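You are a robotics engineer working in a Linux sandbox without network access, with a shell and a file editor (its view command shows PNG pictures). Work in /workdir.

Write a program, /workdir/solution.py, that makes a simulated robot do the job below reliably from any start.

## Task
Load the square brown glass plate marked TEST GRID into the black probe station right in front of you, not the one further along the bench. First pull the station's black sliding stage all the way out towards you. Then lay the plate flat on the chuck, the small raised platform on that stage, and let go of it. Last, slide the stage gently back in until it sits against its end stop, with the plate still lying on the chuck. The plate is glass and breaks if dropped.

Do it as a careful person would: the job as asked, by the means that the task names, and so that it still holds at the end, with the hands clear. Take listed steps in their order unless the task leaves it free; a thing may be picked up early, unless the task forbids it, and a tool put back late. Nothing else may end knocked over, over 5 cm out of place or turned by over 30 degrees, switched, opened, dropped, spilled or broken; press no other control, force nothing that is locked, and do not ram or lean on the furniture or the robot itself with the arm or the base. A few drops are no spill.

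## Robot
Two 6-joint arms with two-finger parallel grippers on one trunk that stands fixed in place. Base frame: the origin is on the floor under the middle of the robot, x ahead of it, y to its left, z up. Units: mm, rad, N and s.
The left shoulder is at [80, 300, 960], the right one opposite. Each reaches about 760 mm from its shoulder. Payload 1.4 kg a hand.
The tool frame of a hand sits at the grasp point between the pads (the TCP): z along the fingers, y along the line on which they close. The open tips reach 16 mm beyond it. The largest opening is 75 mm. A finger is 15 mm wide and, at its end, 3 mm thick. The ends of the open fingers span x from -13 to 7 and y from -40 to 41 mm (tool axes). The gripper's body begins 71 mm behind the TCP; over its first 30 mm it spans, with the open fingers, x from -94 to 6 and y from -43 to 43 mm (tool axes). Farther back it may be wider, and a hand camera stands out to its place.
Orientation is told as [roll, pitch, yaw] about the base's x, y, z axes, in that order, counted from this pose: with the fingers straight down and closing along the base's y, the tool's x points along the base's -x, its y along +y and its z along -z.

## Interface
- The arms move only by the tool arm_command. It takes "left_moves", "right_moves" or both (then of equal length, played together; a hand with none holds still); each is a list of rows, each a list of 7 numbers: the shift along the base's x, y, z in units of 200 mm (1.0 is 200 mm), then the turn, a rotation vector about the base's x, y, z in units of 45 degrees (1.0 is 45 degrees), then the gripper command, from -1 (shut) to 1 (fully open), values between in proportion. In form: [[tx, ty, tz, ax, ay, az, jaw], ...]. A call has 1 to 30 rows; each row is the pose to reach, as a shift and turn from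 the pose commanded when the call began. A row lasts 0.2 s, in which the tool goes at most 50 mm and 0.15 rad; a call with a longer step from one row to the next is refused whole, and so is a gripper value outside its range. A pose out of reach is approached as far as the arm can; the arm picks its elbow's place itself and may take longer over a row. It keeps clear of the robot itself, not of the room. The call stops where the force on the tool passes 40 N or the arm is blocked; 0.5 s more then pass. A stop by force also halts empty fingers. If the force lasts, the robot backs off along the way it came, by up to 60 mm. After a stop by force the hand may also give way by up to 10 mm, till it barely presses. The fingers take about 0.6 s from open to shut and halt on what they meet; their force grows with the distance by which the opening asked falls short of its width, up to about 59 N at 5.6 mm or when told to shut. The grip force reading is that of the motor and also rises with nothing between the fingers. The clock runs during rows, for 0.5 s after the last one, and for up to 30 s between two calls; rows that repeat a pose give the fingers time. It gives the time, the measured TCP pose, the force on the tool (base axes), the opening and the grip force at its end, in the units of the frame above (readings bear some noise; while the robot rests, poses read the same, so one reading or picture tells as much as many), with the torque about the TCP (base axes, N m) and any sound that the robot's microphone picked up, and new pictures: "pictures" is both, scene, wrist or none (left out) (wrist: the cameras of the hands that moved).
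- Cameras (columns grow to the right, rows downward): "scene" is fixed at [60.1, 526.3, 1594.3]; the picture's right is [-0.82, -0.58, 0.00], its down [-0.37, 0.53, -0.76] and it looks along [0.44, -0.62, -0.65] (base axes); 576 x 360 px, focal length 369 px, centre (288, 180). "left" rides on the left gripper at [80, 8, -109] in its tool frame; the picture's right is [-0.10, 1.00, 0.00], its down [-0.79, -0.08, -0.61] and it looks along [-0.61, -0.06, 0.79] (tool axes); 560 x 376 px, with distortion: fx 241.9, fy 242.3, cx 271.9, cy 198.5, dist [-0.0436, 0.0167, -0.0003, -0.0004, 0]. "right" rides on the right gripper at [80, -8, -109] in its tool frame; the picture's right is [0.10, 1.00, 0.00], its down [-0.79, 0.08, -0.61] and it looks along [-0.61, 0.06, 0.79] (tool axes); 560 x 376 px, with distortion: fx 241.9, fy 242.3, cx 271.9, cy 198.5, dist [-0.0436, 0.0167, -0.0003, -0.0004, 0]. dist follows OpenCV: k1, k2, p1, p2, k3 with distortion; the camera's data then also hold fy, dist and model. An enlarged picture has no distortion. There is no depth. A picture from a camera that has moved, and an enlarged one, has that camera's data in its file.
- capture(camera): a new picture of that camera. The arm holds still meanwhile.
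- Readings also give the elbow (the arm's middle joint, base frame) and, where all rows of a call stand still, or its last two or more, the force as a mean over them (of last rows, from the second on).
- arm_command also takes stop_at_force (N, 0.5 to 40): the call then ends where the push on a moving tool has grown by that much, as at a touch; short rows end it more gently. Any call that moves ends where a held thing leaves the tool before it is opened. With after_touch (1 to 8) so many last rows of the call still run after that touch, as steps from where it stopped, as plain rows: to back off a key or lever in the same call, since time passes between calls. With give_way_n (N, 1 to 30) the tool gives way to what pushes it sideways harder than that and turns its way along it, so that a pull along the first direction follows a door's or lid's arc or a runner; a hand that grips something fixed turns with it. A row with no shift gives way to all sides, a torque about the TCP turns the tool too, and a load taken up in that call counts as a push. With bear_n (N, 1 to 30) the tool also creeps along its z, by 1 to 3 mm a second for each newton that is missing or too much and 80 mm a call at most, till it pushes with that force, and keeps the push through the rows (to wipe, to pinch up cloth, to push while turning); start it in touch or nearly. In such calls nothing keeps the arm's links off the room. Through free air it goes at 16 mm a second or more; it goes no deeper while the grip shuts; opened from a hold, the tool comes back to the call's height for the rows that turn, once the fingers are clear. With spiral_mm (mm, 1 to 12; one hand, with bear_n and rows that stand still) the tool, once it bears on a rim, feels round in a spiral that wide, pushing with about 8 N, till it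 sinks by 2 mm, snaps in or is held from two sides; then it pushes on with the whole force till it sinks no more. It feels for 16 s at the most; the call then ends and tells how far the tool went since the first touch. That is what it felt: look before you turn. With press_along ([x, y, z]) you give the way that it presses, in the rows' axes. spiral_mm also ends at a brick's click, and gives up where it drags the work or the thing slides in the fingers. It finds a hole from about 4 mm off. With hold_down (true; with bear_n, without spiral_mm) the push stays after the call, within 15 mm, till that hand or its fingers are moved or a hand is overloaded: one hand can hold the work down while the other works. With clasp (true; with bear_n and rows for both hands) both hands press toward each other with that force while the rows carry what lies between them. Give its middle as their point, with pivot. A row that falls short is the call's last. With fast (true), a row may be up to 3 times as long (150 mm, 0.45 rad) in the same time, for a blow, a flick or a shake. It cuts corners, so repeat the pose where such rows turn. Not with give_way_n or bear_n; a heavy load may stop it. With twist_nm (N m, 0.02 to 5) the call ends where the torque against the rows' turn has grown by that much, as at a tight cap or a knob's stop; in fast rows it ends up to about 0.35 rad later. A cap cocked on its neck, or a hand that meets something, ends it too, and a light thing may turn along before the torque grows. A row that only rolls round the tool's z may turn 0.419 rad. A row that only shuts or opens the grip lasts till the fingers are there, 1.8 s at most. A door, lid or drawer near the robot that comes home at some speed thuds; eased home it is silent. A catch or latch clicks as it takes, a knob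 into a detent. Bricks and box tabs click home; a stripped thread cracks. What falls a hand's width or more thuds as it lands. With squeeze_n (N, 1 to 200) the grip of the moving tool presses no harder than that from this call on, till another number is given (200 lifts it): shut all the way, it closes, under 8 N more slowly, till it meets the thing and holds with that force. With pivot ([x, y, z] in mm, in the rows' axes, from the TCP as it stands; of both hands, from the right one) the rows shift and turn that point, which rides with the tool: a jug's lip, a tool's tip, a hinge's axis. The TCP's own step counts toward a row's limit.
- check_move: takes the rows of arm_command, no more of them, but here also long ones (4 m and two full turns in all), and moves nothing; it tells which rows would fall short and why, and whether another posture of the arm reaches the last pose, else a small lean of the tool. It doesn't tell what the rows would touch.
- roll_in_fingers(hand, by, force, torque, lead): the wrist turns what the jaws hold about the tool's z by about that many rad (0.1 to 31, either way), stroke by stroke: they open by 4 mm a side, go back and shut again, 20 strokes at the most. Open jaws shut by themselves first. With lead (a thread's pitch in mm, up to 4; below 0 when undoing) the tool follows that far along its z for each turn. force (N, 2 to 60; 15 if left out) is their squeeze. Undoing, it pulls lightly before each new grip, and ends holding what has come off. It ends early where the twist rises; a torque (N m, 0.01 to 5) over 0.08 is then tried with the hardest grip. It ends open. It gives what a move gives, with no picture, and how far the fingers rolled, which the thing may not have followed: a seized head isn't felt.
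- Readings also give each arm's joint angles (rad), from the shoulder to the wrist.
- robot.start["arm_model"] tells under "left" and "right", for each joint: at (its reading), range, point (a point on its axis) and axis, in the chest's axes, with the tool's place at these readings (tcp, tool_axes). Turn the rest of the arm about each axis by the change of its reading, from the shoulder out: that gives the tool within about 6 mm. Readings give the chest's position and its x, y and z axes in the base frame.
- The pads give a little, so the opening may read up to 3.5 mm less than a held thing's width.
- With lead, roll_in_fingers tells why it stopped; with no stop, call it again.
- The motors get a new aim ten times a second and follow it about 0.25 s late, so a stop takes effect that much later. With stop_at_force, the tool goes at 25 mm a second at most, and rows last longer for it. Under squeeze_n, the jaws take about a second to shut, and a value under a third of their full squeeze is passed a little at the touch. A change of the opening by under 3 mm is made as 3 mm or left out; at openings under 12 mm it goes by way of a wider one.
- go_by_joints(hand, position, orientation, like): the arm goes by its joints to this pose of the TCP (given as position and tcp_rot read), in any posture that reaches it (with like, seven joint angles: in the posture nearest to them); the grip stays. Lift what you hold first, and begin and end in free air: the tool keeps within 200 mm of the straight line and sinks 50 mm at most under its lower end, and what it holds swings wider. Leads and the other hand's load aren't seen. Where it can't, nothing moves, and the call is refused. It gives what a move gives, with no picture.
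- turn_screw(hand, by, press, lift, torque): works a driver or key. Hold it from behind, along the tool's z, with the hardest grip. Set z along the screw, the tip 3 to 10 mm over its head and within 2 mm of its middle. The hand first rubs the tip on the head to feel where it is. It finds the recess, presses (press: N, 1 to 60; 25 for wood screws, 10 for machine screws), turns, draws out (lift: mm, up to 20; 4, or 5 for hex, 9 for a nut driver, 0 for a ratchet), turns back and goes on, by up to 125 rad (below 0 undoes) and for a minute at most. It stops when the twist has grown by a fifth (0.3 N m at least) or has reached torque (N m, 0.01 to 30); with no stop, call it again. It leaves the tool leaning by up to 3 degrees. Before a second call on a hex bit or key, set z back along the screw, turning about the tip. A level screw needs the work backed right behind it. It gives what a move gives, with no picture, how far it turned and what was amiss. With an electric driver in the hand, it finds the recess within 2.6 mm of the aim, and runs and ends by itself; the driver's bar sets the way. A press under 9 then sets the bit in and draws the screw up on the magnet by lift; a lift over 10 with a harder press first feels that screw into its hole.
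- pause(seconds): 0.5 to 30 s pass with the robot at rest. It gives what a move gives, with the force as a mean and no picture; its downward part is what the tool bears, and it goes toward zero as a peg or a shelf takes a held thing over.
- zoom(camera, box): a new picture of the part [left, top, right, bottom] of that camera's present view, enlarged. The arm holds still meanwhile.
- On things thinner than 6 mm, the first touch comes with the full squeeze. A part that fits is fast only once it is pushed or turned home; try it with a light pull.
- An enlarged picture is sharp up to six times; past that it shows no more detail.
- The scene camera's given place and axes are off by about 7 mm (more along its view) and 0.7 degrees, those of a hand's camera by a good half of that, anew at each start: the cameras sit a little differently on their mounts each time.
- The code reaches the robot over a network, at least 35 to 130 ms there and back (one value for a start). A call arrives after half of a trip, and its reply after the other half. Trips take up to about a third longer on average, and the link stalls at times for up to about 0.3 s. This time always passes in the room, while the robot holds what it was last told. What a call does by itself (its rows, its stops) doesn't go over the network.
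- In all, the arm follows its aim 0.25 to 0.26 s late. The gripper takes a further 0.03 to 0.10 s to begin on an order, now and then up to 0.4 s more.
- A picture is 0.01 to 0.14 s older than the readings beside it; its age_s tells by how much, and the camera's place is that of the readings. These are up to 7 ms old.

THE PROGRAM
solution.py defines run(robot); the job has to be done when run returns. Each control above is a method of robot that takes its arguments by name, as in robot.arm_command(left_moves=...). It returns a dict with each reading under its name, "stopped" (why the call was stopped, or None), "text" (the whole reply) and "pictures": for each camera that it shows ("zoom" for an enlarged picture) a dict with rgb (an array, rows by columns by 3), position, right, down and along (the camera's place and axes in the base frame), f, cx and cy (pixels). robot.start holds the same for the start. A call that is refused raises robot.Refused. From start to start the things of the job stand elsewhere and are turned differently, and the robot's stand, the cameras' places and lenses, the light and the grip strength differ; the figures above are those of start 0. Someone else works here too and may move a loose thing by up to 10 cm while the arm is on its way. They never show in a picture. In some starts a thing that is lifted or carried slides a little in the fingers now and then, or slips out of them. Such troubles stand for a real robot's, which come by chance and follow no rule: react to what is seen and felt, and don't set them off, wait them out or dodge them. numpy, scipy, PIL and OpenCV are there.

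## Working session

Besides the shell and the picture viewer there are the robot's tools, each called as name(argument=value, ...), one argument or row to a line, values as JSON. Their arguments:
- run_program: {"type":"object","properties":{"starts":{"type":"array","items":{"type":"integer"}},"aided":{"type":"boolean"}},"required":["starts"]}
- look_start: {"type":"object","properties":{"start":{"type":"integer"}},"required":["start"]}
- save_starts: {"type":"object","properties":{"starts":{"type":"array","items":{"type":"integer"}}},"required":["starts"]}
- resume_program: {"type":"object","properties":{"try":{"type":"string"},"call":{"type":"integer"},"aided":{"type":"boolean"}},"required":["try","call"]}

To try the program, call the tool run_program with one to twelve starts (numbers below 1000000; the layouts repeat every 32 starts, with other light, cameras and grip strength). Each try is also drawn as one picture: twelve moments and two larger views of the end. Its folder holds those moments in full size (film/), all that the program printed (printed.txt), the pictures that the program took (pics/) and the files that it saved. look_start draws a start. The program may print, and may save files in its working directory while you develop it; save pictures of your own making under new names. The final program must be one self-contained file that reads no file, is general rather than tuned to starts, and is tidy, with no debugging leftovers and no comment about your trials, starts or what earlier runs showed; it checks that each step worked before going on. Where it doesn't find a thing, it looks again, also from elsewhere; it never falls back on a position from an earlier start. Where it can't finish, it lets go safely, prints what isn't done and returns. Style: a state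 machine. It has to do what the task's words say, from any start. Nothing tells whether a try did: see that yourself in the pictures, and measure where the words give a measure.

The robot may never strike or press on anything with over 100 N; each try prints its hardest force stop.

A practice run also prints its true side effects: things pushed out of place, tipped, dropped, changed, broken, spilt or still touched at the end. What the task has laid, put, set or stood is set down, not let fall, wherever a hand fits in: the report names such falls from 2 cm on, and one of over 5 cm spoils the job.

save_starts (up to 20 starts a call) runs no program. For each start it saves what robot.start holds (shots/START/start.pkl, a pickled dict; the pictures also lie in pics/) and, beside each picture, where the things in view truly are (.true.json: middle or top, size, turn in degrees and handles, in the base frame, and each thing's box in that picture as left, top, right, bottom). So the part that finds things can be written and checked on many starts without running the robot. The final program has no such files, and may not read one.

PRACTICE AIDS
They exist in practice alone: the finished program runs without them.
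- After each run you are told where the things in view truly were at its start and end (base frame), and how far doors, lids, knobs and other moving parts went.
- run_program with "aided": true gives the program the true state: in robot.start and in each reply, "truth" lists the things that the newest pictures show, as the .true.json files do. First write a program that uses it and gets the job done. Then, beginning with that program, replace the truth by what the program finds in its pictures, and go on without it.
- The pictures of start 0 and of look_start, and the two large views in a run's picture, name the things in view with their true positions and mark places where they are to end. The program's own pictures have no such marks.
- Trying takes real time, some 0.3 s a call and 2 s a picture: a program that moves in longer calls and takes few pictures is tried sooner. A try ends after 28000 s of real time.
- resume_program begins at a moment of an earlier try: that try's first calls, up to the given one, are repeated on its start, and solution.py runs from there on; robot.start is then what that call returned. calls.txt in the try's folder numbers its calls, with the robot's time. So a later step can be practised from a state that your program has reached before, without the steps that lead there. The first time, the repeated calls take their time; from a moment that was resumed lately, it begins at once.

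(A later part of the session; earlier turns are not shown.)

View /workdir/runs/042_start165/film.png

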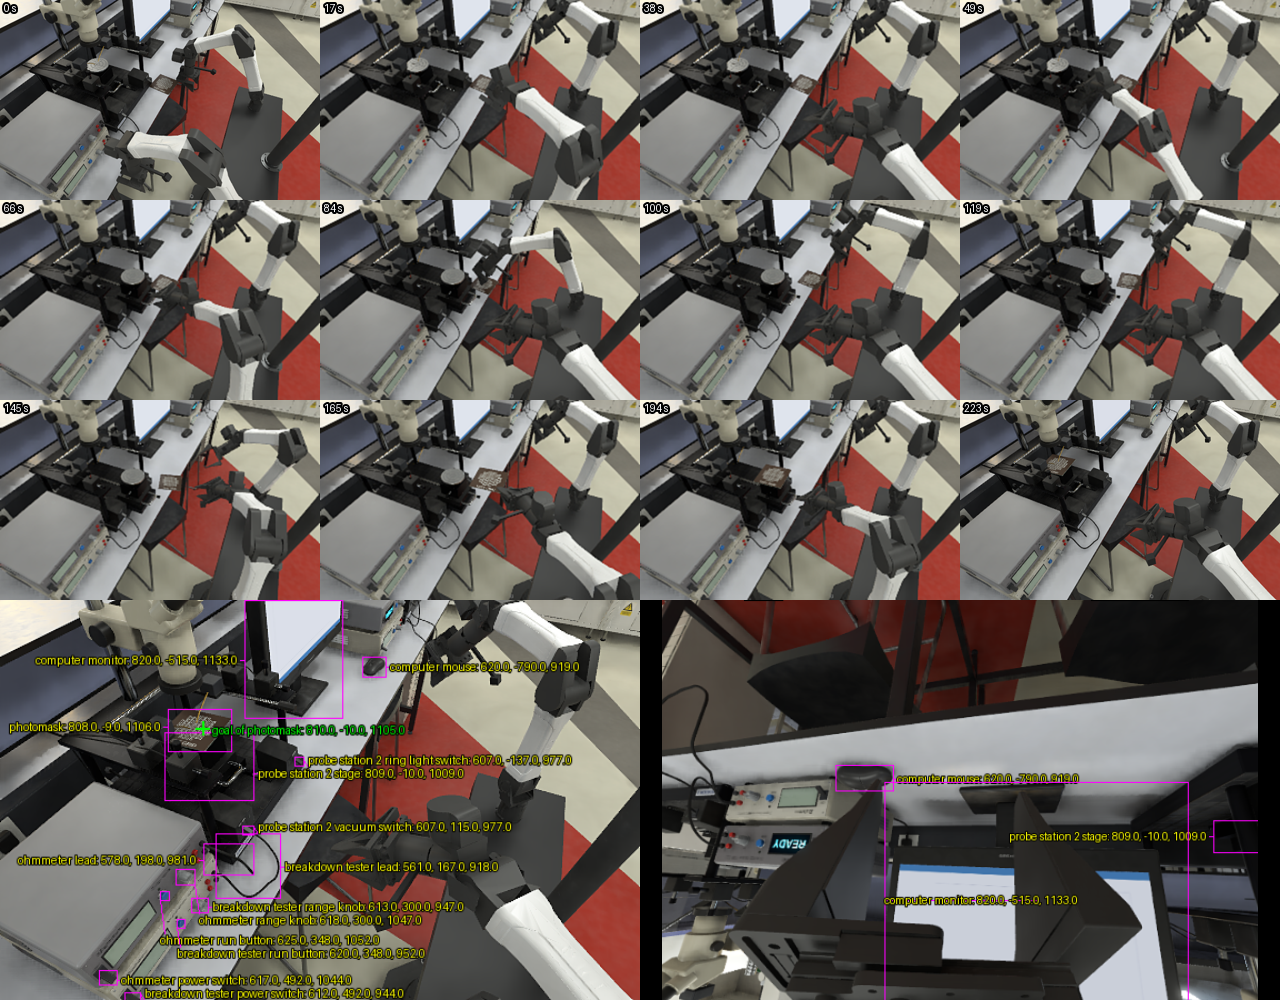

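```bash
cd /workdir && md5sum solution.py runs/042_start165/solution.py && tail -n 5 solution.py && rm -f final_candidate_1.txt
```

```text
cf7f4908a5129a6f863530172145f0c4  solution.py
cf7f4908a5129a6f863530172145f0c4  runs/042_start165/solution.py
        print('Not done: ' + '; '.join(undone) if undone else 'Done.')


def run(robot):
    Job(robot).run()
```

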